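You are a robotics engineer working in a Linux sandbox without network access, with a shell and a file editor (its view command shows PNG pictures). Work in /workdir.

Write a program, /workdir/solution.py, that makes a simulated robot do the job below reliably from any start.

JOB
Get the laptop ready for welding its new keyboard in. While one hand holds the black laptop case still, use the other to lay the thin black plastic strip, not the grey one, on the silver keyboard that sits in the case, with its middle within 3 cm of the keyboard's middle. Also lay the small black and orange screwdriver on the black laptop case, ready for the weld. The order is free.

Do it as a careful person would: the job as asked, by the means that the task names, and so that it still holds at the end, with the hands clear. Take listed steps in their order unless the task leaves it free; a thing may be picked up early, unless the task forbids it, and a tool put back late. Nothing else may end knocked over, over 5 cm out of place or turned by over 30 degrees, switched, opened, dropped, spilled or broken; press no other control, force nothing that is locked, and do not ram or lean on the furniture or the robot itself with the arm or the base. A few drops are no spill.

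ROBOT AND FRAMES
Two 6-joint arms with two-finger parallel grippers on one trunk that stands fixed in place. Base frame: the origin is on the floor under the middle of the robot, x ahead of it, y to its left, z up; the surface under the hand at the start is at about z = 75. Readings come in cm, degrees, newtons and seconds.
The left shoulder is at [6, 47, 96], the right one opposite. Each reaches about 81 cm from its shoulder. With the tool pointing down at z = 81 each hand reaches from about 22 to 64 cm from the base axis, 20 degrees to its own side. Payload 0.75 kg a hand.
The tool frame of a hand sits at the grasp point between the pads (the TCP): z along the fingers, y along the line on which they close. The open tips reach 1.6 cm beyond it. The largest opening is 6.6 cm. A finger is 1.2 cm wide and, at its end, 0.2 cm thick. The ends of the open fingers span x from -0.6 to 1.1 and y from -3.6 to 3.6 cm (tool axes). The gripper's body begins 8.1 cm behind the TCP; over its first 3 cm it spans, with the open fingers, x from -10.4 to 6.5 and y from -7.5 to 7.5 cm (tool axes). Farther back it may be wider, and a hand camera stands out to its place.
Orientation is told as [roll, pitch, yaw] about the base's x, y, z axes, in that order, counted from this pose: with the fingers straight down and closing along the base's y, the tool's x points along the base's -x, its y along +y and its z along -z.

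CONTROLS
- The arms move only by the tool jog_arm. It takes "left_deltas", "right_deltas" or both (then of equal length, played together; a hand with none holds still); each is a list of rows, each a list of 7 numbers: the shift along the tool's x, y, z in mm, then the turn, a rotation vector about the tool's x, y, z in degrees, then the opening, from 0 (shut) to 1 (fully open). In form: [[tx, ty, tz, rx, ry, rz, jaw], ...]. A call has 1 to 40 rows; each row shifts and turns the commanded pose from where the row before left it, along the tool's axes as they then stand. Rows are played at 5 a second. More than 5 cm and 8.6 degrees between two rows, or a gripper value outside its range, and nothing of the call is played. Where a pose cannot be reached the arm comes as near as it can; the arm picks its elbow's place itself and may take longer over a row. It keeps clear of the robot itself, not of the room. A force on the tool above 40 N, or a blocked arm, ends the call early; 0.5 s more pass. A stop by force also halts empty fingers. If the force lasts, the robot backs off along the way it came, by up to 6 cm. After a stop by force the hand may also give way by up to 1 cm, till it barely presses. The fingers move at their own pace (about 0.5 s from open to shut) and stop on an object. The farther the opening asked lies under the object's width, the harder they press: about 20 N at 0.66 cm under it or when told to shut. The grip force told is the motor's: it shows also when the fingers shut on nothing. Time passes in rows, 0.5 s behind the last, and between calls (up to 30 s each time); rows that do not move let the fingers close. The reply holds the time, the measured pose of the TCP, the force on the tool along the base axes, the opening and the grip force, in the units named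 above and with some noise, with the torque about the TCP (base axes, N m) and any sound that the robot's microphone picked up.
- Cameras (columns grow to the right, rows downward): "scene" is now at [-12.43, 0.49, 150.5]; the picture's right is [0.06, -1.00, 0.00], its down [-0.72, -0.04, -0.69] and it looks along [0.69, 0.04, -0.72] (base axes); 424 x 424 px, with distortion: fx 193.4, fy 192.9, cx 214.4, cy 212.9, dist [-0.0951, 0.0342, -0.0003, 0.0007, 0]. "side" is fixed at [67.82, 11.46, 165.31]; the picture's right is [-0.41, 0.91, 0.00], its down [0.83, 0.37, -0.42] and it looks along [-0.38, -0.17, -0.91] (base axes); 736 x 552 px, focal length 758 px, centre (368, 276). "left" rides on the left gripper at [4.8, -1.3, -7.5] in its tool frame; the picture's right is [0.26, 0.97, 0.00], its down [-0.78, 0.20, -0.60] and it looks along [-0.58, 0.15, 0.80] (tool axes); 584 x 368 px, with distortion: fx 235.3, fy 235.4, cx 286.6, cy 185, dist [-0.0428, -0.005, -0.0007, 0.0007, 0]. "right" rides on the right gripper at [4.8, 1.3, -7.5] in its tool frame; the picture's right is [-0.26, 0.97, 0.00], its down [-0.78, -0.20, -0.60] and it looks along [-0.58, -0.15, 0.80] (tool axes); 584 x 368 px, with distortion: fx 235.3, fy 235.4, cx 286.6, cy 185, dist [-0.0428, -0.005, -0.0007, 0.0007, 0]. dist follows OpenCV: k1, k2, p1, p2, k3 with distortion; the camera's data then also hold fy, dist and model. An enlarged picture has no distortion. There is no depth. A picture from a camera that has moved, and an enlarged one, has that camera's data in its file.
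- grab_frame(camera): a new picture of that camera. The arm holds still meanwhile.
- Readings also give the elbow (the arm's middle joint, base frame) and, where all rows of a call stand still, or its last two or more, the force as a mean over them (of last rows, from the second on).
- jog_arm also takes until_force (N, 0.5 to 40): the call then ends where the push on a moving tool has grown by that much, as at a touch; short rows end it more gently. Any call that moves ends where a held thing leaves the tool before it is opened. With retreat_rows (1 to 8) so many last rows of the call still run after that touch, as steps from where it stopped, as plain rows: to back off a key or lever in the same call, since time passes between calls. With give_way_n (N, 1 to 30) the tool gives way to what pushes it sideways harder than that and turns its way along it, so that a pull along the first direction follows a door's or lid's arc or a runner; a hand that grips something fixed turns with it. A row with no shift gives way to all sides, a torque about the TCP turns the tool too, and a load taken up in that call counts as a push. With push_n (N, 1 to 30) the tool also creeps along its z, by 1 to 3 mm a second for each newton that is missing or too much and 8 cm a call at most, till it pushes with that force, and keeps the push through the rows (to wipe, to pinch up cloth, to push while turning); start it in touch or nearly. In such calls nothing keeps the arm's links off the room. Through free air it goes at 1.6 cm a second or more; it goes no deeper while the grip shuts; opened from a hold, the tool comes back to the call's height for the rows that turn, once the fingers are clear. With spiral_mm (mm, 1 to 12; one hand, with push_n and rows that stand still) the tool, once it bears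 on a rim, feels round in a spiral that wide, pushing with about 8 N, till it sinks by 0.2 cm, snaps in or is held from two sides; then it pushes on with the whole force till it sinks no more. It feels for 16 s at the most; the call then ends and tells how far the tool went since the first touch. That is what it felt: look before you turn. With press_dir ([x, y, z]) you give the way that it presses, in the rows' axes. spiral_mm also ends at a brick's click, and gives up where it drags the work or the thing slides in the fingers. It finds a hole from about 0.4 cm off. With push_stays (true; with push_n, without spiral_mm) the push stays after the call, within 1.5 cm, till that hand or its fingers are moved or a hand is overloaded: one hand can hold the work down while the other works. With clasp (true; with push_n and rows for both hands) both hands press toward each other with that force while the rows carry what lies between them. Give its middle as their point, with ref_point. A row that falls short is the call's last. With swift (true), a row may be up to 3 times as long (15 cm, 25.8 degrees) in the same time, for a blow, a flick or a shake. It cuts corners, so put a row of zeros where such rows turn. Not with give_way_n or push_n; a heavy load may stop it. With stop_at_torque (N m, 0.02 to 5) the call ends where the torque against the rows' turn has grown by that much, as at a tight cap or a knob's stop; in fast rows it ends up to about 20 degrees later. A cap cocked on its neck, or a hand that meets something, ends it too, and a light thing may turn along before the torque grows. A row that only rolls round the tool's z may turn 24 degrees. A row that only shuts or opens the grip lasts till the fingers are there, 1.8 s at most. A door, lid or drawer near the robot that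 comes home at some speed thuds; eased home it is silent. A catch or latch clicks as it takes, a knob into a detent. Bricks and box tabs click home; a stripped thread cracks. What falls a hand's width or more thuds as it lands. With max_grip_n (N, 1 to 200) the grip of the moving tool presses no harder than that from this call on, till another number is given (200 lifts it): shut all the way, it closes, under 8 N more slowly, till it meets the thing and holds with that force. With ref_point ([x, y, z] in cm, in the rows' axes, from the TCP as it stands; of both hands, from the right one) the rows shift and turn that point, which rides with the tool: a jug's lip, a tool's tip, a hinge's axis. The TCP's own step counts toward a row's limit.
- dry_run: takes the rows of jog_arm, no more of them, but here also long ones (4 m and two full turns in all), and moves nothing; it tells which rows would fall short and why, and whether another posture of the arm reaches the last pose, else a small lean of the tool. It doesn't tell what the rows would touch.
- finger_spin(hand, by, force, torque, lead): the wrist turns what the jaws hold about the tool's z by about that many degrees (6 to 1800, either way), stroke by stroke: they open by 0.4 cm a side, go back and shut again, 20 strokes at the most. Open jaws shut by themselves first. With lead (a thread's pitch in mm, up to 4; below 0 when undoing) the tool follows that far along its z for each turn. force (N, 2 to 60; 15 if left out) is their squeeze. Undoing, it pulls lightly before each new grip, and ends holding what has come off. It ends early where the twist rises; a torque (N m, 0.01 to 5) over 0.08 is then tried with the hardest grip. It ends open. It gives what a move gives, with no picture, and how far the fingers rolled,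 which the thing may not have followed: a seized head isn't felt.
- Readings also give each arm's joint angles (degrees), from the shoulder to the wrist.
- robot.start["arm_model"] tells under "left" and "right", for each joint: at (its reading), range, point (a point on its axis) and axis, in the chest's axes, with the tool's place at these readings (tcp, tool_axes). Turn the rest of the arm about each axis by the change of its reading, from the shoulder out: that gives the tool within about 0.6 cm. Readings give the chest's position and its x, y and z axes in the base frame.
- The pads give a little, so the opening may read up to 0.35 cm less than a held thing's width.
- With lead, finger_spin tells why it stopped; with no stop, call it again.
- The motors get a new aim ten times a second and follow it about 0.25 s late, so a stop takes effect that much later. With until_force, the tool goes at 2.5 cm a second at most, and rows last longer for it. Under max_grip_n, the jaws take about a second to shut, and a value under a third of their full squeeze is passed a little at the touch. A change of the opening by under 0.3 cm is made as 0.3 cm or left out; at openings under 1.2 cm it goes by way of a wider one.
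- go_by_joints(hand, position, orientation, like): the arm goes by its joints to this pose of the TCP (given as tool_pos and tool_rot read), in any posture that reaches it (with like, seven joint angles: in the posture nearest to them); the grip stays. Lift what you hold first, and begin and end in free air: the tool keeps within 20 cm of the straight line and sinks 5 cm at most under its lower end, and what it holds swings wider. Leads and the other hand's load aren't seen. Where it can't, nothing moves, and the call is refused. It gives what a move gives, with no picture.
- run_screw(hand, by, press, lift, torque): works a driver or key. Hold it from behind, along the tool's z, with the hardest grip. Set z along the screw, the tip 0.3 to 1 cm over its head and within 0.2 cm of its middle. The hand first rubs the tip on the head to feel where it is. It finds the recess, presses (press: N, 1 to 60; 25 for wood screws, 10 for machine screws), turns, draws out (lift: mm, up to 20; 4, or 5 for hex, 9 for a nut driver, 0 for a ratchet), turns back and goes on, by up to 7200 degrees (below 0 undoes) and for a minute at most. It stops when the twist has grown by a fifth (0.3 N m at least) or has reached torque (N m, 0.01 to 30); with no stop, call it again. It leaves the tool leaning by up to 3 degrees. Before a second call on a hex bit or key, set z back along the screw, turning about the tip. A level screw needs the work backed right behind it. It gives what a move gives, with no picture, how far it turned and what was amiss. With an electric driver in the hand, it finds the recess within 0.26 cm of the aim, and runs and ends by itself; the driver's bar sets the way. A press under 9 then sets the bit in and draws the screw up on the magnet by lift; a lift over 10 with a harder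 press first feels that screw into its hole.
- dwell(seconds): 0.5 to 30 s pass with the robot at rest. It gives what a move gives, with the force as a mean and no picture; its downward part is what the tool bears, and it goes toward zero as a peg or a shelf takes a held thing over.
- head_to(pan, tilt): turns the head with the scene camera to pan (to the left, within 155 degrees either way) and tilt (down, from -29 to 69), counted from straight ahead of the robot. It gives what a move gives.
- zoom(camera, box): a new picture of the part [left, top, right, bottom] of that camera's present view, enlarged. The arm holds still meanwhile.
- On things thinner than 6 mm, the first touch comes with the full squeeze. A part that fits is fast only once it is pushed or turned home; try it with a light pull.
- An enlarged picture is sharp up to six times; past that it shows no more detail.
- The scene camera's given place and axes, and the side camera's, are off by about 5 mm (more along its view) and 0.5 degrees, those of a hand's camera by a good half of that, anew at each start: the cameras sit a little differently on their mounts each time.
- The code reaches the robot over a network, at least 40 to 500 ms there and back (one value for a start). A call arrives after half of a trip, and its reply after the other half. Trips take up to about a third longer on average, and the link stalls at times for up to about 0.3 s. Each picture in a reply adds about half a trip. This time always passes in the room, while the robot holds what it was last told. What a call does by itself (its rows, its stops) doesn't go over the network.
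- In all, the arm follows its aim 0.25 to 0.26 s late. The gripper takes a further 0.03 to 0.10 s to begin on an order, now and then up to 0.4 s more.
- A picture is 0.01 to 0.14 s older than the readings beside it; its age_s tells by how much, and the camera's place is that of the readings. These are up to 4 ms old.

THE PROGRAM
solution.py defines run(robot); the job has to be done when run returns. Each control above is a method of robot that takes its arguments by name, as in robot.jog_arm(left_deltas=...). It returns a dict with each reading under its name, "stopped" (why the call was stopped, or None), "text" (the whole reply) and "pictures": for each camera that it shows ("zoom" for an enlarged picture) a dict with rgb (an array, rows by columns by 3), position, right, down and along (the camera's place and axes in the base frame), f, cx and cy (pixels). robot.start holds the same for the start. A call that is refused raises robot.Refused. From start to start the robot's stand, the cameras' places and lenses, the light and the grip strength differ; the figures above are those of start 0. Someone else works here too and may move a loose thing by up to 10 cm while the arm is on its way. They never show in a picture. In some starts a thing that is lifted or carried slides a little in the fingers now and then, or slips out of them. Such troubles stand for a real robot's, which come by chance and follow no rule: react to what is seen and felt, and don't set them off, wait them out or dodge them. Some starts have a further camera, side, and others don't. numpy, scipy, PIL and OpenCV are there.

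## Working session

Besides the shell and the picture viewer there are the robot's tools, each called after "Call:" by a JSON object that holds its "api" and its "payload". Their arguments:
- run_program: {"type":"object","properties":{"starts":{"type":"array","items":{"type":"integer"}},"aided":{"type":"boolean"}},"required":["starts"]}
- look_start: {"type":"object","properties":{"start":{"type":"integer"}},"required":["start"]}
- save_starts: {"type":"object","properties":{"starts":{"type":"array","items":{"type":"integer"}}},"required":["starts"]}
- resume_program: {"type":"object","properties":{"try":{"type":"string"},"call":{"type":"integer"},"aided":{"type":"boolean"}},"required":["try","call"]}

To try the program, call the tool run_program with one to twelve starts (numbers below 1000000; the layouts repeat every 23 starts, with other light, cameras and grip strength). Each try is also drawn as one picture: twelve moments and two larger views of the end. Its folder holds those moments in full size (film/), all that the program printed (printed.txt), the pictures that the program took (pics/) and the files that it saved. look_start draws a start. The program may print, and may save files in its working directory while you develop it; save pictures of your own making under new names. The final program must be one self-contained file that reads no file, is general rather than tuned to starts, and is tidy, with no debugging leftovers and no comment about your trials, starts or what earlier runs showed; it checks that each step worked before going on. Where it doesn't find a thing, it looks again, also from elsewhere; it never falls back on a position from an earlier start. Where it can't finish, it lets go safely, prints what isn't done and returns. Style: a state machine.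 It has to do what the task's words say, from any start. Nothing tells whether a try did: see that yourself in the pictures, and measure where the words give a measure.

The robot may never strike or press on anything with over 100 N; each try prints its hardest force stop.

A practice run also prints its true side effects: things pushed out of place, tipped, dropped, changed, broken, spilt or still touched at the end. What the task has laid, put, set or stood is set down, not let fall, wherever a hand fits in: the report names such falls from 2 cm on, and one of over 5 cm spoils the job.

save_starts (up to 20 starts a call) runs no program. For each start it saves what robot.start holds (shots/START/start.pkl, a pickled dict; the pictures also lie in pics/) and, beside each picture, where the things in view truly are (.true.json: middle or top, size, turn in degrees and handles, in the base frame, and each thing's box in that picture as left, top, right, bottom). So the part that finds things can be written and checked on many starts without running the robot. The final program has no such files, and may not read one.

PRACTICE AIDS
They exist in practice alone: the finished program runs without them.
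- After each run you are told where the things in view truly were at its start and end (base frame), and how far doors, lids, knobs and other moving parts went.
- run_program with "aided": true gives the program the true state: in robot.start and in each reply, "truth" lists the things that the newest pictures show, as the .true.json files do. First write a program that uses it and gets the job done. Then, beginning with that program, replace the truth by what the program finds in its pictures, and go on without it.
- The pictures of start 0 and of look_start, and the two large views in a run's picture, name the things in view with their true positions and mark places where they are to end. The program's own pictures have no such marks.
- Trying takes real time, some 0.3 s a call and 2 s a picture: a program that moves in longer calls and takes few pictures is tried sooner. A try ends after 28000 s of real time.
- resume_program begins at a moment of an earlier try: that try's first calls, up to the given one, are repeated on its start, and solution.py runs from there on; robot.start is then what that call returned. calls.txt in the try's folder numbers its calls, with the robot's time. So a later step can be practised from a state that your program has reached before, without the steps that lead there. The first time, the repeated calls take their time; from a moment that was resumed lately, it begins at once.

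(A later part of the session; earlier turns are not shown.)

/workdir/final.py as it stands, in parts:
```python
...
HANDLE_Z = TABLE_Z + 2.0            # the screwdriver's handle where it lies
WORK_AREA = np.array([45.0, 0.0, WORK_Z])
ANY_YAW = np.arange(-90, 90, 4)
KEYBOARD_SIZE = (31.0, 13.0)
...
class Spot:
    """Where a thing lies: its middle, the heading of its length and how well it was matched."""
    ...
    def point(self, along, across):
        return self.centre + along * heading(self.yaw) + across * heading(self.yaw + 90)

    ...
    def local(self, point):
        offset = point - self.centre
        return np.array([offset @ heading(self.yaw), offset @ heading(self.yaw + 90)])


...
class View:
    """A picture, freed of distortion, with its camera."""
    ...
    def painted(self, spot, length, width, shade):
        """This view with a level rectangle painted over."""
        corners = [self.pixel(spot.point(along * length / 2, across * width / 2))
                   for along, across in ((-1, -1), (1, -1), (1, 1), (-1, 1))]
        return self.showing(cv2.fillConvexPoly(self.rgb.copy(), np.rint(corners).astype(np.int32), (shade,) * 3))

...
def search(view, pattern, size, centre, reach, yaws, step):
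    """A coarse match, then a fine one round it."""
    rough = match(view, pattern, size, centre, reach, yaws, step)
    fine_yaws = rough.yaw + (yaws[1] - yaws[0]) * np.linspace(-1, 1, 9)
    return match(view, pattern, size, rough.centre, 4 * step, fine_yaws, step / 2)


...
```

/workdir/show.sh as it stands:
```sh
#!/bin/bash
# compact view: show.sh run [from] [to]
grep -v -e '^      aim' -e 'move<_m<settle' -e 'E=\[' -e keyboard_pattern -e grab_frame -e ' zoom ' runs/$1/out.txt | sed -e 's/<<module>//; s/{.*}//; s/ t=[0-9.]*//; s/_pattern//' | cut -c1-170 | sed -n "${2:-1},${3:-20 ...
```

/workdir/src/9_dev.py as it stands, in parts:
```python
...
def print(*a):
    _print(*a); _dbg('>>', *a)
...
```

Call:
{"api": "run_program", "payload": {"starts": [16,15,13,17,18,19], "aided": true}}

```text
start 16: the program ran to its end; ended at 329 s after 140 calls; force stops 0; side effects: none; picture: runs/016_start16/film.png
truly, at the start (base frame, cm): black plastic strip middle [47.2, 6.8, 75.7], turned -106.0 degrees; laptop top case middle [32.1, 4.0, 75.6], turned -90.0 degrees; new laptop keyboard middle [35.2, 4.3, 75.6], turned -90.0 degrees; small screwdriver middle [56.1, -9.5, 76.7], turned 84.0 degrees; keyboard flat lead middle [31.7, -10.4, 77.8], turned to -0.1 degrees (shut -25.0, open 150.0); keyboard flat lead end middle [37.0, -8.6, 78.3], turned to -0.0 degrees (shut -25.0, open 150.0); pliers middle [29.9, -22.2, 75.8], turned -178.0 degrees; green soldering iron middle [31.1, 30.0, 76.3], turned -72.0 degrees; steel bracket middle [43.5, 29.2, 75.1], turned -90.0 degrees; first parts box lid middle [53.0, 21.1, 75.9], turned to -0.0 degrees (shut 0.0, open 186.0); second parts box lid middle [53.0, 16.6, 75.9], turned to -0.0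 degrees (shut 0.0, open 186.0); silicone repair mat middle [40.7, 3.3, 75.4], turned -90.0 degrees; steel pry tool middle [45.4, 0.6, 75.4], turned -92.0 degrees; tweezers arm middle [52.0, -4.6, 76.1], turned to -0.0 degrees (shut 0.0, open 3.0); old laptop keyboard middle [46.0, -33.1, 75.3], turned 2.0 degrees; steel tweezers middle [52.0, -5.1, 75.6], turned -94.0 degrees
truly, at the end (base frame, cm): black plastic strip middle [34.9, 4.3, 75.9], turned -89.0 degrees; laptop top case middle [32.1, 4.2, 75.6], turned -90.0 degrees; new laptop keyboard middle [35.2, 4.5, 75.6], turned -90.0 degrees; small screwdriver middle [25.1, 9.2, 76.4], turned 94.0 degrees; green soldering iron middle [31.1, 30.0, 76.3], turned -72.0 degrees; pliers middle [29.9, -22.2, 75.8], turned -178.0 degrees; steel bracket middle [43.5, 29.2, 75.1], turned -90.0 degrees; old laptop keyboard middle [46.0, -33.1, 75.3], turned 2.0 degrees; tip thermometer middle [41.0, -48.0, 76.6], turned -90.0 degrees; keyboard flat lead middle [32.0, -10.2, 77.5], turned to -6.3 degrees (shut -25.0, open 150.0); small wooden brush middle [51.0, -33.0, 75.9], turned -165.0 degrees; big flat screwdriver middle [26.7, -61.4, 76.2], turned -90.0 degrees; keyboard flat lead end middle [37.2, -8.4, 77.4], turned to -1.6 degrees (shut -25.0, open 150.0); first parts box lid middle [53.1, 21.2, 75.9], turned to -0.0 degrees (shut 0.0, open 186.0); sponge middle [55.0, -46.0, 76.6]; second parts box lid middle [53.1, 16.7, 75.9], turned to -0.0 degrees (shut 0.0, open 186.0)
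truly, parts that move: keyboard flat lead turns from -25 (shut) to 150 (open) degrees: -0.1 at the start, -6.3 to -0.1 on the way, -6.3 at the end; keyboard flat lead end turns from -25 (shut) to 150 (open) degrees: -0 at the start, -1.6 to -0 on the way, -1.6 at the end; first parts box lid turns from 0 (shut) to 186 (open) degrees: -0 at the start, -0 to -0 on the way, -0 at the end; second parts box lid turns from 0 (shut) to 186 (open) degrees: -0 at the start, -0 to -0 on the way, -0 at the end; tweezers arm turns from 0 (shut) to 3 (open) degrees: -0 at the start, -0 to -0 on the way, -0 at the end; thermometer switch turns from -12 (shut) to 12 (open) degrees: -12 at the start, -12 to -12 on the way, -12 at the end; third parts box lid turns from 0 (shut) to 186 (open) degrees: 185.8 at the start, 185.8 to 185.8 on the way, 185.8 at the end
The left hand goes for the black strip.
TAKE: jog_arm was stopped: stopped in row 3 (left hand): the held thing left the tool; the commanded pose is now the measured one
The left hand goes for the black strip.
CARRY: jog_arm was stopped: stopped in row 5 (left hand): the held thing left the tool; the commanded pose is now the measured one
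The left hand goes for the black strip.
The right hand goes for the screwdriver.
CARRY: jog_arm was stopped: stopped in row 1 (right hand): the held thing left the tool; the commanded pose is now the measured one
The right hand goes for the screwdriver.
CARRY: jog_arm was stopped: stopped in row 4 (right hand): the held thing left the tool; the commanded pose is now the measured one
The right hand goes for the screwdriver.
Done: the strip lies on the keyboard and the screwdriver on the case.

start 15: the program ran to its end; ended at 212 s after 103 calls; force stops 0; side effects: none; picture: runs/016_start15/film.png
truly, at the start (base frame, cm): black plastic strip middle [47.2, 6.9, 75.7], turned -106.0 degrees; laptop top case middle [32.1, 4.0, 75.6], turned -90.0 degrees; new laptop keyboard middle [35.2, 4.3, 75.6], turned -90.0 degrees; small screwdriver middle [56.1, -9.5, 76.7], turned 84.0 degrees; keyboard flat lead middle [31.7, -10.3, 77.8], turned to -0.1 degrees (shut -25.0, open 150.0); keyboard flat lead end middle [37.0, -8.5, 78.3], turned to -0.0 degrees (shut -25.0, open 150.0); pliers middle [29.9, -22.2, 75.8], turned -178.0 degrees; green soldering iron middle [31.1, 30.0, 76.3], turned -72.0 degrees; steel pry tool middle [45.4, 0.6, 75.4], turned -92.0 degrees; silicone repair mat middle [40.7, 3.3, 75.4], turned -90.0 degrees; tweezers arm middle [52.0, -4.6, 76.1], turned to -0.0 degrees (shut 0.0, open 3.0); steel tweezers middle [52.0, -5.1, 75.6], turned -94.0 degrees; steel bracket middle [43.5, 29.2, 75.1], turned -90.0 degrees; second parts box lid middle [53.0, 16.6, 75.9], turned to -0.0 degrees (shut 0.0, open 186.0); old laptop keyboard middle [46.0, -33.1, 75.3], turned 2.0 degrees; first parts box lid middle [53.0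, 21.1, 75.9], turned to -0.0 degrees (shut 0.0, open 186.0)
truly, at the end (base frame, cm): black plastic strip middle [34.9, 3.7, 75.9], turned -89.0 degrees; laptop top case middle [32.1, 4.2, 75.6], turned -90.0 degrees; new laptop keyboard middle [35.2, 4.5, 75.6], turned -90.0 degrees; small screwdriver middle [24.8, 9.1, 76.4], turned 91.0 degrees; green soldering iron middle [31.1, 30.0, 76.3], turned -72.0 degrees; pliers middle [29.9, -22.2, 75.8], turned -178.0 degrees; steel bracket middle [43.5, 29.2, 75.1], turned -90.0 degrees; old laptop keyboard middle [46.0, -33.1, 75.3], turned 2.0 degrees; tip thermometer middle [41.0, -48.0, 76.6], turned -90.0 degrees; keyboard flat lead middle [31.9, -10.2, 77.5], turned to -4.9 degrees (shut -25.0, open 150.0); small wooden brush middle [51.0, -33.0, 75.9], turned -165.0 degrees; big flat screwdriver middle [26.7, -61.4, 76.2], turned -90.0 degrees; keyboard flat lead end middle [37.2, -8.4, 77.6], turned to -1.3 degrees (shut -25.0, open 150.0); first parts box lid middle [53.1, 21.2, 75.9], turned to -0.0 degrees (shut 0.0, open 186.0); sponge middle [55.0, -46.0, 76.6]; second parts box lid middle [53.1, 16.7, 75.9], turned to -0.0 degrees (shut 0.0, open 186.0)
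truly, parts that move: keyboard flat lead turns from -25 (shut) to 150 (open) degrees: -0.1 at the start, -4.9 to -0.1 on the way, -4.9 at the end; keyboard flat lead end turns from -25 (shut) to 150 (open) degrees: -0 at the start, -1.3 to -0 on the way, -1.3 at the end; tweezers arm turns from 0 (shut) to 3 (open) degrees: -0 at the start, -0 to -0 on the way, -0 at the end; second parts box lid turns from 0 (shut) to 186 (open) degrees: -0 at the start, -0 to -0 on the way, -0 at the end; first parts box lid turns from 0 (shut) to 186 (open) degrees: -0 at the start, -0 to -0 on the way, -0 at the end; thermometer switch turns from -12 (shut) to 12 (open) degrees: -12 at the start, -12 to -12 on the way, -12 at the end; third parts box lid turns from 0 (shut) to 186 (open) degrees: 185.8 at the start, 185.8 to 185.8 on the way, 185.8 at the end
The left hand goes for the black strip.
CARRY: DEV drop at 0.23
The left hand goes for the black strip.
The right hand goes for the screwdriver.
CARRY: DEV drop at 0.23
The right hand goes for the screwdriver.
Done: the strip lies on the keyboard and the screwdriver on the case.

start 13: the program ran to its end; ended at 292 s after 156 calls; force stops 0; side effects: none; picture: runs/016_start13/film.png
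truly, at the start (base frame, cm): black plastic strip middle [47.2, 6.8, 75.7], turned -106.0 degrees; laptop top case middle [32.1, 4.0, 75.6], turned -90.0 degrees; new laptop keyboard middle [35.2, 4.3, 75.6], turned -90.0 degrees; small screwdriver middle [56.1, -9.5, 76.7], turned 84.0 degrees; keyboard flat lead end middle [37.0, -8.6, 78.3], turned to -0.0 degrees (shut -25.0, open 150.0); keyboard flat lead middle [31.7, -10.4, 77.8], turned to -0.1 degrees (shut -25.0, open 150.0); pliers middle [29.9, -22.2, 75.8], turned -178.0 degrees; green soldering iron middle [31.1, 30.0, 76.3], turned -72.0 degrees; silicone repair mat middle [40.7, 3.3, 75.4], turned -90.0 degrees; second parts box lid middle [53.0, 16.6, 75.9], turned to -0.0 degrees (shut 0.0, open 186.0); steel bracket middle [43.5, 29.2, 75.1], turned -90.0 degrees; first parts box lid middle [53.0, 21.1, 75.9], turned to -0.0 degrees (shut 0.0, open 186.0); steel pry tool middle [45.4, 0.6, 75.4], turned -92.0 degrees; old laptop keyboard middle [46.0, -33.1, 75.3], turned 2.0 degrees; grey plastic strip middle [53.2, 5.8, 75.6], turned -97.0 degrees; tweezers arm middle [52.0, -4.6, 76.1], turned to -0.0 degrees (shut 0.0, open 3.0)
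truly, at the end (base frame, cm): black plastic strip middle [34.9, 4.3, 75.9], turned -90.0 degrees; laptop top case middle [32.1, 4.2, 75.6], turned -90.0 degrees; new laptop keyboard middle [35.2, 4.5, 75.6], turned -90.0 degrees; small screwdriver middle [24.9, 9.3, 76.4], turned 92.0 degrees; green soldering iron middle [31.1, 30.0, 76.3], turned -72.0 degrees; pliers middle [29.9, -22.2, 75.8], turned -178.0 degrees; thermometer switch middle [36.2, -50.3, 78.1], turned to -12.0 degrees (shut -12.0, open 12.0); steel bracket middle [43.5, 29.2, 75.1], turned -90.0 degrees; old laptop keyboard middle [46.0, -33.1, 75.3], turned 2.0 degrees; tip thermometer middle [41.0, -48.0, 76.6], turned -90.0 degrees; keyboard flat lead middle [32.0, -10.2, 77.5], turned to -5.7 degrees (shut -25.0, open 150.0); small wooden brush middle [51.0, -33.0, 75.9], turned -165.0 degrees; big flat screwdriver middle [26.7, -61.4, 76.2], turned -90.0 degrees; keyboard flat lead end middle [37.2, -8.4, 77.5], turned to -1.5 degrees (shut -25.0, open 150.0); first parts box lid middle [53.1, 21.2, 75.9], turned to -0.0 degrees (shut 0.0, open 186.0); sponge middle [55.0, -46.0, 76.6]
truly, parts that move: keyboard flat lead end turns from -25 (shut) to 150 (open) degrees: -0 at the start, -1.5 to -0 on the way, -1.5 at the end; keyboard flat lead turns from -25 (shut) to 150 (open) degrees: -0.1 at the start, -5.7 to -0.1 on the way, -5.7 at the end; second parts box lid turns from 0 (shut) to 186 (open) degrees: -0 at the start, -0 to -0 on the way, -0 at the end; first parts box lid turns from 0 (shut) to 186 (open) degrees: -0 at the start, -0 to -0 on the way, -0 at the end; tweezers arm turns from 0 (shut) to 3 (open) degrees: -0 at the start, -0 to -0 on the way, -0 at the end; thermometer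 switch turns from -12 (shut) to 12 (open) degrees: -12 at the start, -12 to -12 on the way, -12 at the end; third parts box lid turns from 0 (shut) to 186 (open) degrees: 185.8 at the start, 185.8 to 185.8 on the way, 185.8 at the end
The left hand goes for the black strip.
CARRY: DEV drop at 0.50
The left hand goes for the black strip.
The right hand goes for the screwdriver.
CARRY: DEV drop at 0.50
The right hand goes for the screwdriver.
CARRY: jog_arm was stopped: stopped in row 7 (right hand): the held thing left the tool; the commanded pose is now the measured one
The right hand goes for the screwdriver.
CARRY: jog_arm was stopped: stopped in row 4 (right hand): the held thing left the tool; the commanded pose is now the measured one
The right hand goes for the screwdriver.
Done: the strip lies on the keyboard and the screwdriver on the case.

start 17: the program ran to its end; ended at 214 s after 112 calls; force stops 0; side effects: none; picture: runs/016_start17/film.png
truly, at the start (base frame, cm): black plastic strip middle [47.2, 6.8, 75.7], turned -106.0 degrees; laptop top case middle [32.1, 4.0, 75.6], turned -90.0 degrees; new laptop keyboard middle [35.2, 4.3, 75.6], turned -90.0 degrees; small screwdriver middle [56.1, -9.5, 76.7], turned 84.0 degrees; keyboard flat lead end middle [37.0, -8.6, 78.3], turned to -0.0 degrees (shut -25.0, open 150.0); keyboard flat lead middle [31.7, -10.4, 77.8], turned to -0.1 degrees (shut -25.0, open 150.0); pliers middle [29.9, -22.2, 75.8], turned -178.0 degrees; silicone repair mat middle [40.7, 3.3, 75.4], turned -90.0 degrees; tweezers arm middle [52.0, -4.6, 76.1], turned to -0.0 degrees (shut 0.0, open 3.0); steel tweezers middle [52.0, -5.1, 75.6], turned -94.0 degrees; steel pry tool middle [45.4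, 0.6, 75.4], turned -92.0 degrees; green soldering iron middle [31.1, 30.0, 76.3], turned -72.0 degrees; old laptop keyboard middle [46.0, -33.1, 75.3], turned 2.0 degrees; small wooden brush middle [51.0, -33.0, 75.9], turned -165.0 degrees; second parts box lid middle [53.0, 16.6, 75.9], turned to -0.0 degrees (shut 0.0, open 186.0); grey plastic strip middle [53.2, 5.8, 75.6], turned -97.0 degrees
truly, at the end (base frame, cm): black plastic strip middle [35.3, 3.7, 75.9], turned -90.0 degrees; laptop top case middle [32.6, 4.1, 75.6], turned -91.0 degrees; new laptop keyboard middle [35.7, 4.3, 75.6], turned -91.0 degrees; small screwdriver middle [25.5, 9.5, 76.4], turned 92.0 degrees; green soldering iron middle [31.1, 30.0, 76.3], turned -72.0 degrees; pliers middle [29.9, -22.2, 75.8], turned -178.0 degrees; thermometer switch middle [36.2, -50.3, 78.1], turned to -12.0 degrees (shut -12.0, open 12.0); steel bracket middle [43.5, 29.2, 75.1], turned -90.0 degrees; old laptop keyboard middle [46.0, -33.1, 75.3], turned 2.0 degrees; tip thermometer middle [41.0, -48.0, 76.6], turned -90.0 degrees; keyboard flat lead middle [32.1, -10.3, 77.5], turned to -4.8 degrees (shut -25.0, open 150.0); small wooden brush middle [51.0, -33.0, 75.9], turned -165.0 degrees; keyboard flat lead end middle [37.3, -8.6, 77.6], turned to -1.2 degrees (shut -25.0, open 150.0); big flat screwdriver middle [26.7, -61.4, 76.2], turned -90.0 degrees; first parts box lid middle [53.1, 21.2, 75.9], turned to -0.0 degrees (shut 0.0, open 186.0); sponge middle [55.0, -46.0, 76.6]
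truly, parts that move: keyboard flat lead end turns from -25 (shut) to 150 (open) degrees: -0 at the start, -1.2 to -0 on the way, -1.2 at the end; keyboard flat lead turns from -25 (shut) to 150 (open) degrees: -0.1 at the start, -4.8 to -0.1 on the way, -4.8 at the end; tweezers arm turns from 0 (shut) to 3 (open) degrees: -0 at the start, -0 to -0 on the way, -0 at the end; second parts box lid turns from 0 (shut) to 186 (open) degrees: -0 at the start, -0 to -0 on the way, -0 at the end; first parts box lid turns from 0 (shut) to 186 (open) degrees: -0 at the start, -0 to -0 on the way, -0 at the end; thermometer switch turns from -12 (shut) to 12 (open) degrees: -12 at the start, -12 to -12 on the way, -12 at the end; third parts box lid turns from 0 (shut) to 186 (open) degrees: 185.8 at the start, 185.8 to 185.8 on the way, 185.8 at the end
The left hand goes for the black strip.
CARRY: DEV drop at 0.21
The left hand goes for the black strip.
The right hand goes for the screwdriver.
CARRY: DEV drop at 0.21
The right hand goes for the screwdriver.
Done: the strip lies on the keyboard and the screwdriver on the case.

start 18: the program ran to its end; ended at 240 s after 101 calls; force stops 0; side effects: none; picture: runs/016_start18/film.png
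truly, at the start (base frame, cm): black plastic strip middle [47.2, 6.8, 75.7], turned -106.0 degrees; laptop top case middle [32.1, 4.0, 75.6], turned -90.0 degrees; new laptop keyboard middle [35.2, 4.3, 75.6], turned -90.0 degrees; small screwdriver middle [56.1, -9.5, 76.7], turned 84.0 degrees; keyboard flat lead end middle [37.0, -8.6, 78.3], turned to -0.0 degrees (shut -25.0, open 150.0); keyboard flat lead middle [31.7, -10.4, 77.8], turned to -0.1 degrees (shut -25.0, open 150.0); green soldering iron middle [31.1, 30.0, 76.3], turned -72.0 degrees; pliers middle [29.9, -22.2, 75.8], turned -178.0 degrees; steel bracket middle [43.5, 29.2, 75.1], turned -90.0 degrees; first parts box lid middle [53.0, 21.1, 75.9], turned to -0.0 degrees (shut 0.0, open 186.0); second parts box lid middle [53.0, 16.6, 75.9], turned to -0.0 degrees (shut 0.0, open 186.0); silicone repair mat middle [40.7, 3.3, 75.4], turned -90.0 degrees; old laptop keyboard middle [46.0, -33.1, 75.3], turned 2.0 degrees; small wooden brush middle [51.0, -33.0, 75.9], turned -165.0 degrees; grey plastic strip middle [53.2, 5.8, 75.6], turned -97.0 degrees; steel pry tool middle [45.4, 0.6, 75.4], turned -92.0 degrees
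truly, at the end (base frame, cm): black plastic strip middle [35.3, 5.1, 75.9], turned -90.0 degrees; laptop top case middle [32.2, 4.2, 75.6], turned -90.0 degrees; new laptop keyboard middle [35.3, 4.5, 75.6], turned -90.0 degrees; small screwdriver middle [24.9, 8.7, 76.5], turned 91.0 degrees; green soldering iron middle [31.1, 30.0, 76.3], turned -72.0 degrees; pliers middle [29.9, -22.2, 75.8], turned -178.0 degrees; thermometer switch middle [36.2, -50.3, 78.1], turned to -12.0 degrees (shut -12.0, open 12.0); steel bracket middle [43.5, 29.2, 75.1], turned -90.0 degrees; old laptop keyboard middle [46.0, -33.1, 75.3], turned 2.0 degrees; tip thermometer middle [41.0, -48.0, 76.6], turned -90.0 degrees; small wooden brush middle [51.0, -33.0, 75.9], turned -165.0 degrees; keyboard flat lead middle [32.0, -10.2, 77.5], turned to -5.4 degrees (shut -25.0, open 150.0); big flat screwdriver middle [26.7, -61.4, 76.2], turned -90.0 degrees; keyboard flat lead end middle [37.2, -8.4, 77.5], turned to -1.4 degrees (shut -25.0, open 150.0); first parts box lid middle [53.1, 21.2, 75.9], turned to -0.0 degrees (shut 0.0, open 186.0); sponge middle [55.0, -46.0, 76.6]
truly, parts that move: keyboard flat lead end turns from -25 (shut) to 150 (open) degrees: -0 at the start, -1.4 to -0 on the way, -1.4 at the end; keyboard flat lead turns from -25 (shut) to 150 (open) degrees: -0.1 at the start, -5.4 to -0.1 on the way, -5.4 at the end; first parts box lid turns from 0 (shut) to 186 (open) degrees: -0 at the start, -0 to -0 on the way, -0 at the end; second parts box lid turns from 0 (shut) to 186 (open) degrees: -0 at the start, -0 to -0 on the way, -0 at the end; tweezers arm turns from 0 (shut) to 3 (open) degrees: -0 at the start, -0 to 0.2 on the way, -0 at the end;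 thermometer switch turns from -12 (shut) to 12 (open) degrees: -12 at the start, -12 to -12 on the way, -12 at the end; third parts box lid turns from 0 (shut) to 186 (open) degrees: 185.8 at the start, 185.8 to 185.8 on the way, 185.8 at the end
The left hand goes for the black strip.
CARRY: DEV drop at 1.03
The left hand goes for the black strip.
The right hand goes for the screwdriver.
CARRY: jog_arm was stopped: stopped in row 8 (right hand): the held thing left the tool; the commanded pose is now the measured one
The right hand goes for the screwdriver.
Done: the strip lies on the keyboard and the screwdriver on the case.

start 19: the program ran to its end; ended at 220 s after 100 calls; force stops 0; side effects: none; picture: runs/016_start19/film.png
truly, at the start (base frame, cm): black plastic strip middle [47.2, 6.9, 75.7], turned -106.0 degrees; laptop top case middle [32.1, 4.0, 75.6], turned -90.0 degrees; new laptop keyboard middle [35.2, 4.3, 75.6], turned -90.0 degrees; small screwdriver middle [56.1, -9.5, 76.7], turned 84.0 degrees; keyboard flat lead end middle [37.0, -8.5, 78.3], turned to -0.0 degrees (shut -25.0, open 150.0); keyboard flat lead middle [31.7, -10.3, 77.8], turned to -0.1 degrees (shut -25.0, open 150.0); green soldering iron middle [31.1, 30.0, 76.3], turned -72.0 degrees; silicone repair mat middle [40.7, 3.3, 75.4], turned -90.0 degrees; pliers middle [29.9, -22.2, 75.8], turned -178.0 degrees; steel pry tool middle [45.4, 0.6, 75.4], turned -92.0 degrees; steel bracket middle [43.5, 29.2, 75.1], turned -90.0 degrees; second parts box lid middle [53.0, 16.6, 75.9], turned to -0.0 degrees (shut 0.0, open 186.0); first parts box lid middle [53.0, 21.1, 75.9], turned to -0.0 degrees (shut 0.0, open 186.0); grey plastic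 strip middle [53.2, 5.9, 75.6], turned -97.0 degrees; tweezers arm middle [52.0, -4.6, 76.1], turned to -0.0 degrees (shut 0.0, open 3.0); steel tweezers middle [52.0, -5.1, 75.6], turned -94.0 degrees
truly, at the end (base frame, cm): black plastic strip middle [35.1, 4.5, 75.9], turned -90.0 degrees; laptop top case middle [32.2, 4.1, 75.6], turned -90.0 degrees; new laptop keyboard middle [35.3, 4.4, 75.6], turned -90.0 degrees; small screwdriver middle [24.7, 8.1, 76.5], turned 92.0 degrees; green soldering iron middle [31.1, 30.0, 76.3], turned -72.0 degrees; pliers middle [29.9, -22.2, 75.8], turned -178.0 degrees; thermometer switch middle [36.2, -50.3, 78.1], turned to -12.0 degrees (shut -12.0, open 12.0); steel bracket middle [43.5, 29.2, 75.1], turned -90.0 degrees; old laptop keyboard middle [46.0, -33.1, 75.3], turned 2.0 degrees; tip thermometer middle [41.0, -48.0, 76.6], turned -90.0 degrees; keyboard flat lead middle [32.1, -10.3, 77.5], turned to -5.2 degrees (shut -25.0, open 150.0); small wooden brush middle [51.0, -33.0, 75.9], turned -165.0 degrees; keyboard flat lead end middle [37.4, -8.5, 77.6], turned to -1.3 degrees (shut -25.0, open 150.0); big flat screwdriver middle [26.7, -61.4, 76.2], turned -90.0 degrees; first parts box lid middle [53.1, 21.1, 75.9], turned to -0.0 degrees (shut 0.0, open 186.0); sponge middle [55.0, -46.0, 76.6]
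truly, parts that move: keyboard flat lead end turns from -25 (shut) to 150 (open) degrees: -0 at the start, -1.3 to -0 on the way, -1.3 at the end; keyboard flat lead turns from -25 (shut) to 150 (open) degrees: -0.1 at the start, -5.2 to -0.1 on the way, -5.2 at the end; second parts box lid turns from 0 (shut) to 186 (open) degrees: -0 at the start, -0 to -0 on the way, -0 at the end; first parts box lid turns from 0 (shut) to 186 (open) degrees: -0 at the start, -0 to -0 on the way, -0 at the end; tweezers arm turns from 0 (shut) to 3 (open) degrees: -0 at the start, -0 to -0 on the way, -0 at the end; thermometer switch turns from -12 (shut) to 12 (open) degrees: -12 at the start, -12 to -12 on the way, -12 at the end; third parts box lid turns from 0 (shut) to 186 (open) degrees: 185.8 at the start, 185.8 to 185.8 on the way, 185.8 at the end
The left hand goes for the black strip.
CARRY: DEV drop at 0.72
The left hand goes for the black strip.
The right hand goes for the screwdriver.
CARRY: DEV drop at 0.72
The right hand goes for the screwdriver.
Done: the strip lies on the keyboard and the screwdriver on the case.
```

```bash
cd /workdir && python summ.py 016; ./show.sh 016_start16 1 200 | grep -n -e 'left the' -e 'set_opening' -e 'rise_to' | cut -c1-200 | head -50
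```

```text
== 016_start13
h.40 b.79(48.0,7.4,73) P(0,0,20) 
L:strip c.34 c.65 c.41 P(0,0,20) o.65 o.60 W1.69@77.4 [CARRY: DEV drop at 0.50] h.40 d.74(43.3,6.9,77) P(0,0,20) 
L:strip c.23 c.66 c.40 P(0,0,20) o.45 o.39 N o.44 W1.69@77.31 h.40 d.90(35.6,4.7,91) P(0,3,10) 
R:screw c.24 P(0,0,15) h.25 h.19 W2.21@77.55 [CARRY: DEV drop at 0.50] h.52 d.91(35.7,4.7,91) P(0,0,5) 
R:screw c.24 P(0,0,5) h.32 h.19 W2.29@77.93 [CARRY: jog_arm was stopped: stopped in row 7 (right hand): the held] h.62 d.92(35.7,4.7,91) P(0,0,5) 
R:screw c.24 P(0,0,5) h.31 h.17 W2.34@78.24 [CARRY: jog_arm was stopped: stopped in row 4 (right hand): the held] h.58 d.91(35.7,4.6,91) P(0,0,5) 
R:screw c.24 P(0,0,5) h.30 h.17 W2.34@77.88 h.56 d.91(35.7,4.6,91) [Done: the strip lies on the keyboard and the screwdriver on the cas]
== 016_start15
h.42 b.72(47.4,7.0,73) P(0,0,20) 
L:strip c.37 c.68 c.23 P(0,0,20) o.48 o.44 W1.68@76.75 [CARRY: DEV drop at 0.23] h.42 d.67(45.5,7.0,92) P(2.4,0,20) 
L:strip c.41 c.69 c.21 P(2.4,0,20) o.56 o.40 W1.68@76.56 h.44 d.83(35.1,3.6,90) P(0,0,15) 
R:screw c.40 P(0,0,15) h.27 h.20 W2.35@77.8 [CARRY: DEV drop at 0.23] h.37 d.82(35.1,3.6,90) P(0,0,15) 
R:screw c.41 P(0,0,10) h.24 P(0,0,15) h.20 W2.35@77.82 h.62 d.83(35.1,3.6,90) [Done: the strip lies on the keyboard and the screwdriver on the cas]
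== 016_start16
h.31 b.79(46.8,7.6,74) P(0,0,20) 
L:strip c.33 c.66 c.43 P(0,0,20) o.60 o.54 W1.67@77.08 [TAKE: jog_arm was stopped: stopped in row 3 (left hand): the held t] h.32 d.91(46.4,7.4,71) P(2.4,0,20) 
L:strip c.40 c.68 c.38 P(2.4,0,20) o.60 o.42 W1.67@77.04 [CARRY: jog_arm was stopped: stopped in row 5 (left hand): the held ] h.32 d.65(43.3,8.0,65) P(0,0,20) 
L:strip c.38 c.68 c.39 P(0,0,20) o.54 o.45 W1.67@76.97 h.32 d.92(34.5,4.7,91) P(0,0,15) 
R:screw c.39 P(0,0,15) h.22 h.18 W2.34@78.13 [CARRY: jog_arm was stopped: stopped in row 1 (right hand): the held] h.34 d.91(34.5,4.7,91) P(0.8,0,10) 
R:screw c.39 P(0.8,0,15) h.20 h.11 W2.34@78.21 [CARRY: jog_arm was stopped: stopped in row 4 (right hand): the held] h.30 d.91(34.5,4.7,90) P(0,9,20) 
R:screw c.40 P(0,9,20) h.17 h.15 W2.28@77.75 h.50 d.91(34.5,4.7,91) [Done: the strip lies on the keyboard and the screwdriver on the cas]
== 016_start17
h.30 b.73(47.1,7.2,73) P(0,0,20) 
L:strip c.28 c.68 c.26 P(0,0,20) o.64 o.58 N o.57 W1.69@77.58 [CARRY: DEV drop at 0.21] h.30 d.63(44.6,7.6,71) P(0,0,20) 
L:strip c.19 c.69 c.30 P(0,0,20) o.65 o.56 N o.55 N o.52 W1.66@77.64 h.30 d.86(35.3,4.0,91) P(0,0,20) 
R:screw c.24 P(0,0,20) h.19 h.11 N h.11 W2.33@77.7 [CARRY: DEV drop at 0.21] h.28 d.86(35.3,4.0,90) P(0,0,15) 
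R:screw c.22 P(0,0,15) h.17 h.17 W2.28@77.64 h.50 d.87(35.3,4.0,90) [Done: the strip lies on the keyboard and the screwdriver on the cas]
== 016_start18
h.36 b.79(46.0,6.7,73) P(0,0,20) 
L:strip c.28 c.68 c.21 P(0,0,20) o.63 o.57 W1.7@77.2 [CARRY: DEV drop at 1.03] h.37 d.92(37.3,7.0,74) P(0,0,20) 
L:strip c.32 c.68 c.30 P(0,0,20) o.52 o.48 W1.69@77.58 h.37 d.90(34.4,4.6,91) P(0,0,10) 
R:screw c.34 P(0,0,10) h.23 h.17 W2.35@77.6 [CARRY: jog_arm was stopped: stopped in row 8 (right hand): the held] h.39 d.89(34.4,4.6,91) P(0,0,5) 
R:screw c.32 P(0,0,5) h.17 h.12 N h.12 W2.34@77.79 h.53 d.88(34.4,4.6,91) [Done: the strip lies on the keyboard and the screwdriver on the cas]
== 016_start19
h.28 b.80(48.0,7.0,72) P(0,0,20) 
L:strip c.40 c.69 c.39 P(0,0,20) o.65 o.59 W1.66@77.44 [CARRY: DEV drop at 0.72] h.28 d.80(41.8,6.7,76) P(0,0,20) 
L:strip c.39 c.69 c.40 P(0,0,20) o.49 o.43 W1.7@77.6 h.28 d.94(35.6,4.4,89) P(0,0,20) 
R:screw c.39 P(0,0,15) h.21 h.13 W2.34@78.2 [CARRY: DEV drop at 0.72] h.39 d.93(35.7,4.4,89) P(0,0,5) 
R:screw c.38 P(0,0,5) h.27 h.29 W2.3@77.97 h.40 d.94(35.8,4.3,90) [Done: the strip lies on the keyboard and the screwdriver on the cas]
23:#19 set_opening<take l n=3 p=[47.21, 7.57, 77.08] r=[-1.1, 19.3, 72.2] F=[1.8, -0.7, 6.5] w=1.67  
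24:#20 follow<move<_m l n=3 p=[47.36, 7.43, 79.84] r=[-1.5, 18.8, 72.3] F=[6.0, -5.4, 0.7] w=0.04  stopped in row 3 (left hand): the held thing left the tool; the commanded 
25:>> TAKE: jog_arm was stopped: stopped in row 3 (left hand): the held thing left the tool; the commanded pose is now the measured one
26:#21 set_opening<let_go<recover l n=3 p=[47.38, 7.43, 79.79] r=[-1.6, 18.9, 72.3] F=[-3.5, 2.3, 0.1] w=3.02  
52:#43 set_opening<take l n=3 p=[48.43, 10.04, 77.04] r=[-2.0, 19.1, 70.5] F=[-1.2, 1.5, 2.9] w=1.67  
54:#45 follow<move<_m l n=7 p=[41.99, 10.0, 79.52] r=[-1.0, 19.0, 71.4] F=[-0.9, -0.3, 0.1] w=0.0  stopped in row 5 (left hand): the held thing left the tool; the commanded 
55:>> CARRY: jog_arm was stopped: stopped in row 5 (left hand): the held thing left the tool; the commanded pose is now the measured one
56:#46 set_opening<let_go<recover l n=3 p=[41.97, 10.11, 79.52] r=[-0.8, 18.7, 71.3] F=[-8.4, 7.2, -0.4] w=3.0  
82:#68 set_opening<take l n=3 p=[44.0, 8.1, 76.97] r=[-0.1, 19.3, 69.3] F=[-3.1, 1.8, 5.1] w=1.67  
89:#75 set_opening<let_go<set_down l n=3 p=[34.77, 5.18, 77.39] r=[-1.8, 20.0, 89.1] F=[1.0, -0.8, 0.4] w=2.96  
112:#94 set_opening<take r n=3 p=[55.71, -13.9, 78.13] r=[-1.5, 15.9, -100.0] F=[-1.3, -0.3, -0.6] w=2.34  
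114:#96 follow<move<_m r n=9 p=[55.91, -13.62, 80.25] r=[-1.1, 16.5, -100.0] F=[-18.5, -9.0, -0.5] w=0.0  stopped in row 1 (right hand): the held thing left the tool; the com
115:>> CARRY: jog_arm was stopped: stopped in row 1 (right hand): the held thing left the tool; the commanded pose is now the measured one
116:#97 set_opening<let_go<recover r n=3 p=[55.91, -13.64, 80.26] r=[-1.1, 16.5, -100.0] F=[3.0, 1.8, 0.7] w=4.62  
138:#115 set_opening<take r n=3 p=[55.85, -14.62, 78.21] r=[-1.5, 16.2, -103.7] F=[13.8, 7.9, -1.6] w=2.34  
140:#117 follow<move<_m r n=15 p=[52.06, -11.69, 80.12] r=[-1.0, 16.3, -103.1] F=[-10.9, -7.4, -0.5] w=0.0  stopped in row 4 (right hand): the held thing left the tool; the c
141:>> CARRY: jog_arm was stopped: stopped in row 4 (right hand): the held thing left the tool; the commanded pose is now the measured one
142:#118 set_opening<let_go<recover r n=3 p=[52.05, -11.71, 80.13] r=[-1.1, 16.2, -103.0] F=[-2.0, -1.3, -0.2] w=4.64  
159:#131 set_opening<take r n=3 p=[60.8, -14.25, 77.75] r=[8.9, 21.5, -86.6] F=[3.7, 1.7, 7.0] w=2.28  
165:#137 set_opening<let_go<set_down r n=3 p=[25.45, 4.02, 78.18] r=[-12.0, 21.3, -95.3] F=[-9.2, -15.0, 4.0] w=4.56  
```

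```bash
cd /workdir && cat far.py t_far.py | head -80; ls runs | wc -l; ls runs | sed 's/_start/ /' | awk '{print $2}' | sort -n | uniq | tr '\n' ' '
```

```text
import sys,pickle,glob; sys.path.insert(0,'/workdir')
from final import *
from near import top
def far_views(run):
    st,L=pickle.load(open(f'runs/{run}/log.pkl','rb')); out=[]
    for n,c in enumerate(L,1):
        if c['name']=='zoom' and 'hold_case' not in c['stack']:
            T=lambda name:[x for cc in L[:n+1] for x in cc['r'].get('truth') or [] if x['name']==name][-1]
            out.append(dict(run=run,n=n,view=View(c['r']['pictures']['zoom']),strip=T('black plastic strip'),kb=T('new laptop keyboard')))
    v0=out[0]['view']; kb=search(v0, keyboard_pattern, 36, WORK_AREA, 25, np.arange(-180, 180, 5), 0.4)
    s0=search(v0, black_strip_pattern, 12, np.r_[out[0]['strip']['centre'][:2],WORK_Z], 4, ANY_YAW, 0.15)
    err=s0.centre[:2]-out[0]['strip']['centre'][:2]; back=v0.painted(s0,11,3,255)
    for d in out: d.update(back=back,true=Spot(np.r_[d['strip']['centre'][:2]+err,WORK_Z],d['strip']['yaw']%180),keyboard=kb)
    return out[1:]
if __name__=='__main__':
    D=sum((far_views(r[5:]) for r in sorted(glob.glob('runs/01[345]*'))),[]); pickle.dump(D,open('/tmp/far.pkl','wb')); print(len(D))
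    from sheet import sheet
    S=[d for d in D if d['run']=='015_start16']; S=[S[0],S[5]]+[[d for d in D if d['run']=='014_start12'][2]]
    sheet([top(d['view'],d['true']) for d in S]+[top(d['view'].dark_changes(d['back']),d['true'],gamma=2) for d in S],3,'v/a.png',[f"{d['run']} {d['n']}" for d in S]*2,1.0)
import sys,pickle; sys.path.insert(0,'/workdir')
from final import *
from multiprocessing import Pool
cv2.setNumThreads(1)
D=pickle.load(open('/tmp/far.pkl','rb'))
def job(i):
    d=D[i]; v=d['view']; kb=d['keyboard']
    sd=search(v, handle_pattern, 13, np.r_[kb.centre[:2], HANDLE_Z], 40, ANY_YAW, 0.15)
    ch=v.dark_changes(d['back']).painted(sd, HANDLE_SIZE[0] + 3, HANDLE_SIZE[1] + 2, 255)
    s=search(ch, dark_bar_pattern, 15, kb.centre, 35, ANY_YAW, 0.15)
    s2=search(ch.painted(s,12,4,255), dark_bar_pattern, 15, kb.centre, 35, ANY_YAW, 0.3)
    return s.score,*d['true'].local(s.centre),(s.yaw-d['true'].yaw+90)%180-90,s2.score
if __name__=='__main__':
    idx=[i for i,d in enumerate(D) if not(d['run']=='014_start12' and d['n']>170)]
    with Pool() as P: R=np.array(P.map(job,idx))
    print('pos',np.sort(R[:,0])[[0,1,3,6,10,25]].round(2),'second',np.sort(R[:,4])[::-1][[0,1,3,6]].round(2))
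    for j in np.where((abs(R[:,1])>0.7)|(abs(R[:,2])>0.5)|(abs(R[:,3])>4))[0]: print(D[idx[j]]['run'],D[idx[j]]['n'],R[j].round(2))
38
0 1 2 3 4 5 6 7 8 9 10 11 12 13 14 15 16 17 18 19 
```

View /workdir/runs/016_start16/film.png

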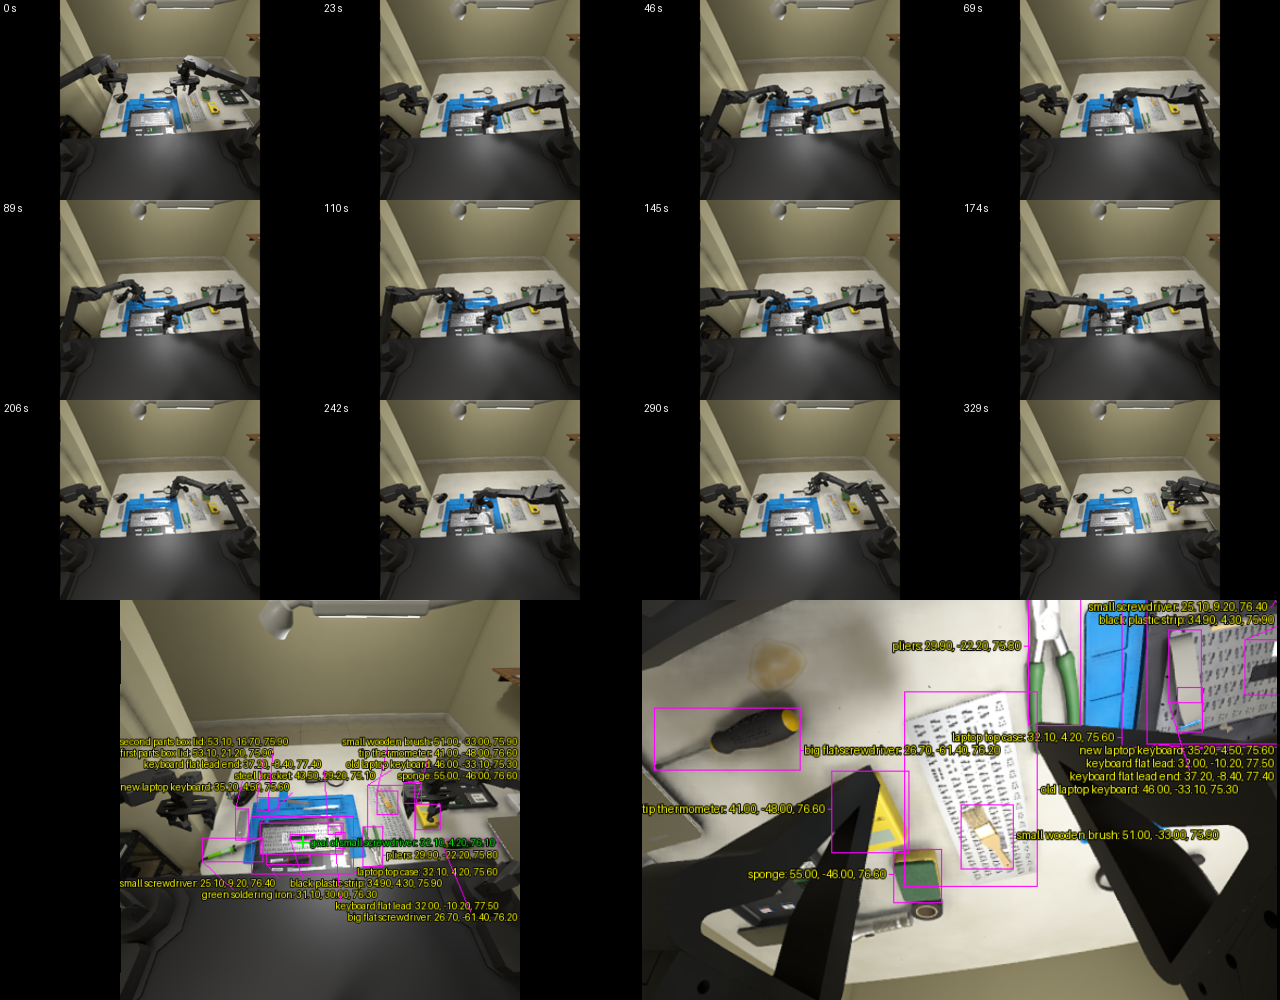

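```bash
cd /workdir && cat > t_first.py <<'EOF'
import sys,pickle,glob; sys.path.insert(0,'/workdir')
from final import *
from multiprocessing import Pool
cv2.setNumThreads(1)
def job(f):
    st,L=pickle.load(open(f,'rb'))
    z=[c for c in L if c['name']=='zoom']
    if not z: return None
    view=View(z[0]['r']['pictures']['zoom'])
    kb=search(view, keyboard_pattern, 36, WORK_AREA, 25, np.arange(-180, 180, 5), 0.4)
    sd=search(view, handle_pattern, 13, np.r_[kb.centre[:2], HANDLE_Z], 40, ANY_YAW, 0.15)
    sd2=search(view.painted(sd,12,5,128), handle_pattern, 13, np.r_[kb.centre[:2], HANDLE_Z], 40, ANY_YAW, 0.15)
    masked=view
    for end in (-1, 1):
        frame = Spot(kb.point(end * (KEYBOARD_SIZE[0] / 2 + 2.5), 0), kb.yaw)
        masked = masked.painted(frame, 5, 2 * KEYBOARD_SIZE[1], 0)
    s=search(masked, black_strip_pattern, 12, kb.centre, 35, ANY_YAW, 0.15)
    s2=search(masked.painted(s,11,3,160), black_strip_pattern, 12, kb.centre, 35, ANY_YAW, 0.15)
    r=lambda s:f"{s.score:.2f}@{kb.local(s.centre).round(0)}"
    return f"{f.split('/')[1]} kb {kb.score:.2f} {kb.yaw:.0f} sd {r(sd)} / {r(sd2)} strip {r(s)} / {r(s2)}"
if __name__=='__main__':
    seen={}
    for f in sorted(glob.glob(sys.argv[1] if len(sys.argv)>1 else 'runs/*/log.pkl')): seen[f.split('_')[1]]=f
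    with Pool() as P:
        for r in P.map(job,list(seen.values())): print(r)
EOF
python t_first.py
```

```text
multiprocessing.pool.RemoteTraceback: 
"""
Traceback (most recent call last):
  File "/workdir/t_first.py", line 6, in job
    st,L=pickle.load(open(f,'rb'))
    ^^^^
ValueError: too many values to unpack (expected 2)
"""

The above exception was the direct cause of the following exception:

Traceback (most recent call last):
  File "/workdir/t_first.py", line 25, in <module>
    for r in P.map(job,list(seen.values())): print(r)
             ~~~~~^^^^^^^^^^^^^^^^^^^^^^^^^
ValueError: too many values to unpack (expected 2)
```

```bash
cd /workdir && python t_first.py 'runs/0[01][6-9]*/log.pkl' 2>&1 | tail -12; python t_first.py 'runs/01[0-5]*/log.pkl' 2>&1 | tail -14
```

```text
The above exception was the direct cause of the following exception:

Traceback (most recent call last):
  File "/workdir/t_first.py", line 25, in <module>
    for r in P.map(job,list(seen.values())): print(r)
             ~~~~~^^^^^^^^^^^^^^^^^^^^^^^^^
ValueError: too many values to unpack (expected 2)
010_start0 kb 0.45 89 sd 0.34@[-17. -21.] / 0.00@[ 2. 41.] strip 0.72@[  3. -12.] / 0.49@[ -7. -29.]
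013_start7 kb 0.44 90 sd 0.34@[-17. -20.] / 0.00@[-36. -17.] strip 0.80@[  3. -12.] / 0.44@[-13. -28.]
012_start2 kb 0.47 90 sd 0.42@[-18. -22.] / 0.00@[20.  3.] strip 0.80@[  3. -13.] / 0.41@[ -9. -30.]
012_start4 kb 0.42 90 sd 0.32@[-17. -21.] / 0.00@[ 3. 40.] strip 0.80@[  3. -12.] / 0.44@[-14. -28.]
014_start10 kb 0.43 89 sd 0.36@[-17. -21.] / 0.00@[-36. -19.] strip 0.80@[  3. -12.] / 0.46@[-13. -28.]
014_start11 kb 0.39 90 sd 0.39@[-17. -20.] / 0.00@[-35. -16.] strip 0.63@[  3. -12.] / 0.50@[-14. -27.]
015_start12 kb 0.45 90 sd 0.41@[-18. -21.] / 0.00@[-36. -17.] strip 0.80@[  3. -12.] / 0.42@[ -8. -29.]
014_start13 kb 0.46 90 sd 0.40@[-18. -21.] / 0.00@[-37. -17.] strip 0.79@[  3. -12.] / 0.43@[-14. -29.]
015_start14 kb 0.43 90 sd 0.34@[-17. -21.] / 0.00@[-36. -17.] strip 0.66@[  3. -12.] / 0.50@[ -8. -29.]
015_start15 kb 0.41 90 sd 0.42@[-18. -21.] / 0.01@[-36. -16.] strip 0.72@[  3. -12.] / 0.51@[ -8. -29.]
015_start16 kb 0.44 90 sd 0.31@[-17. -21.] / 0.00@[ 3. 40.] strip 0.79@[  3. -12.] / 0.48@[-13. -28.]
015_start17 kb 0.44 90 sd 0.30@[-17. -21.] / 0.00@[ 3. 40.] strip 0.72@[  3. -12.] / 0.47@[-14. -28.]
```

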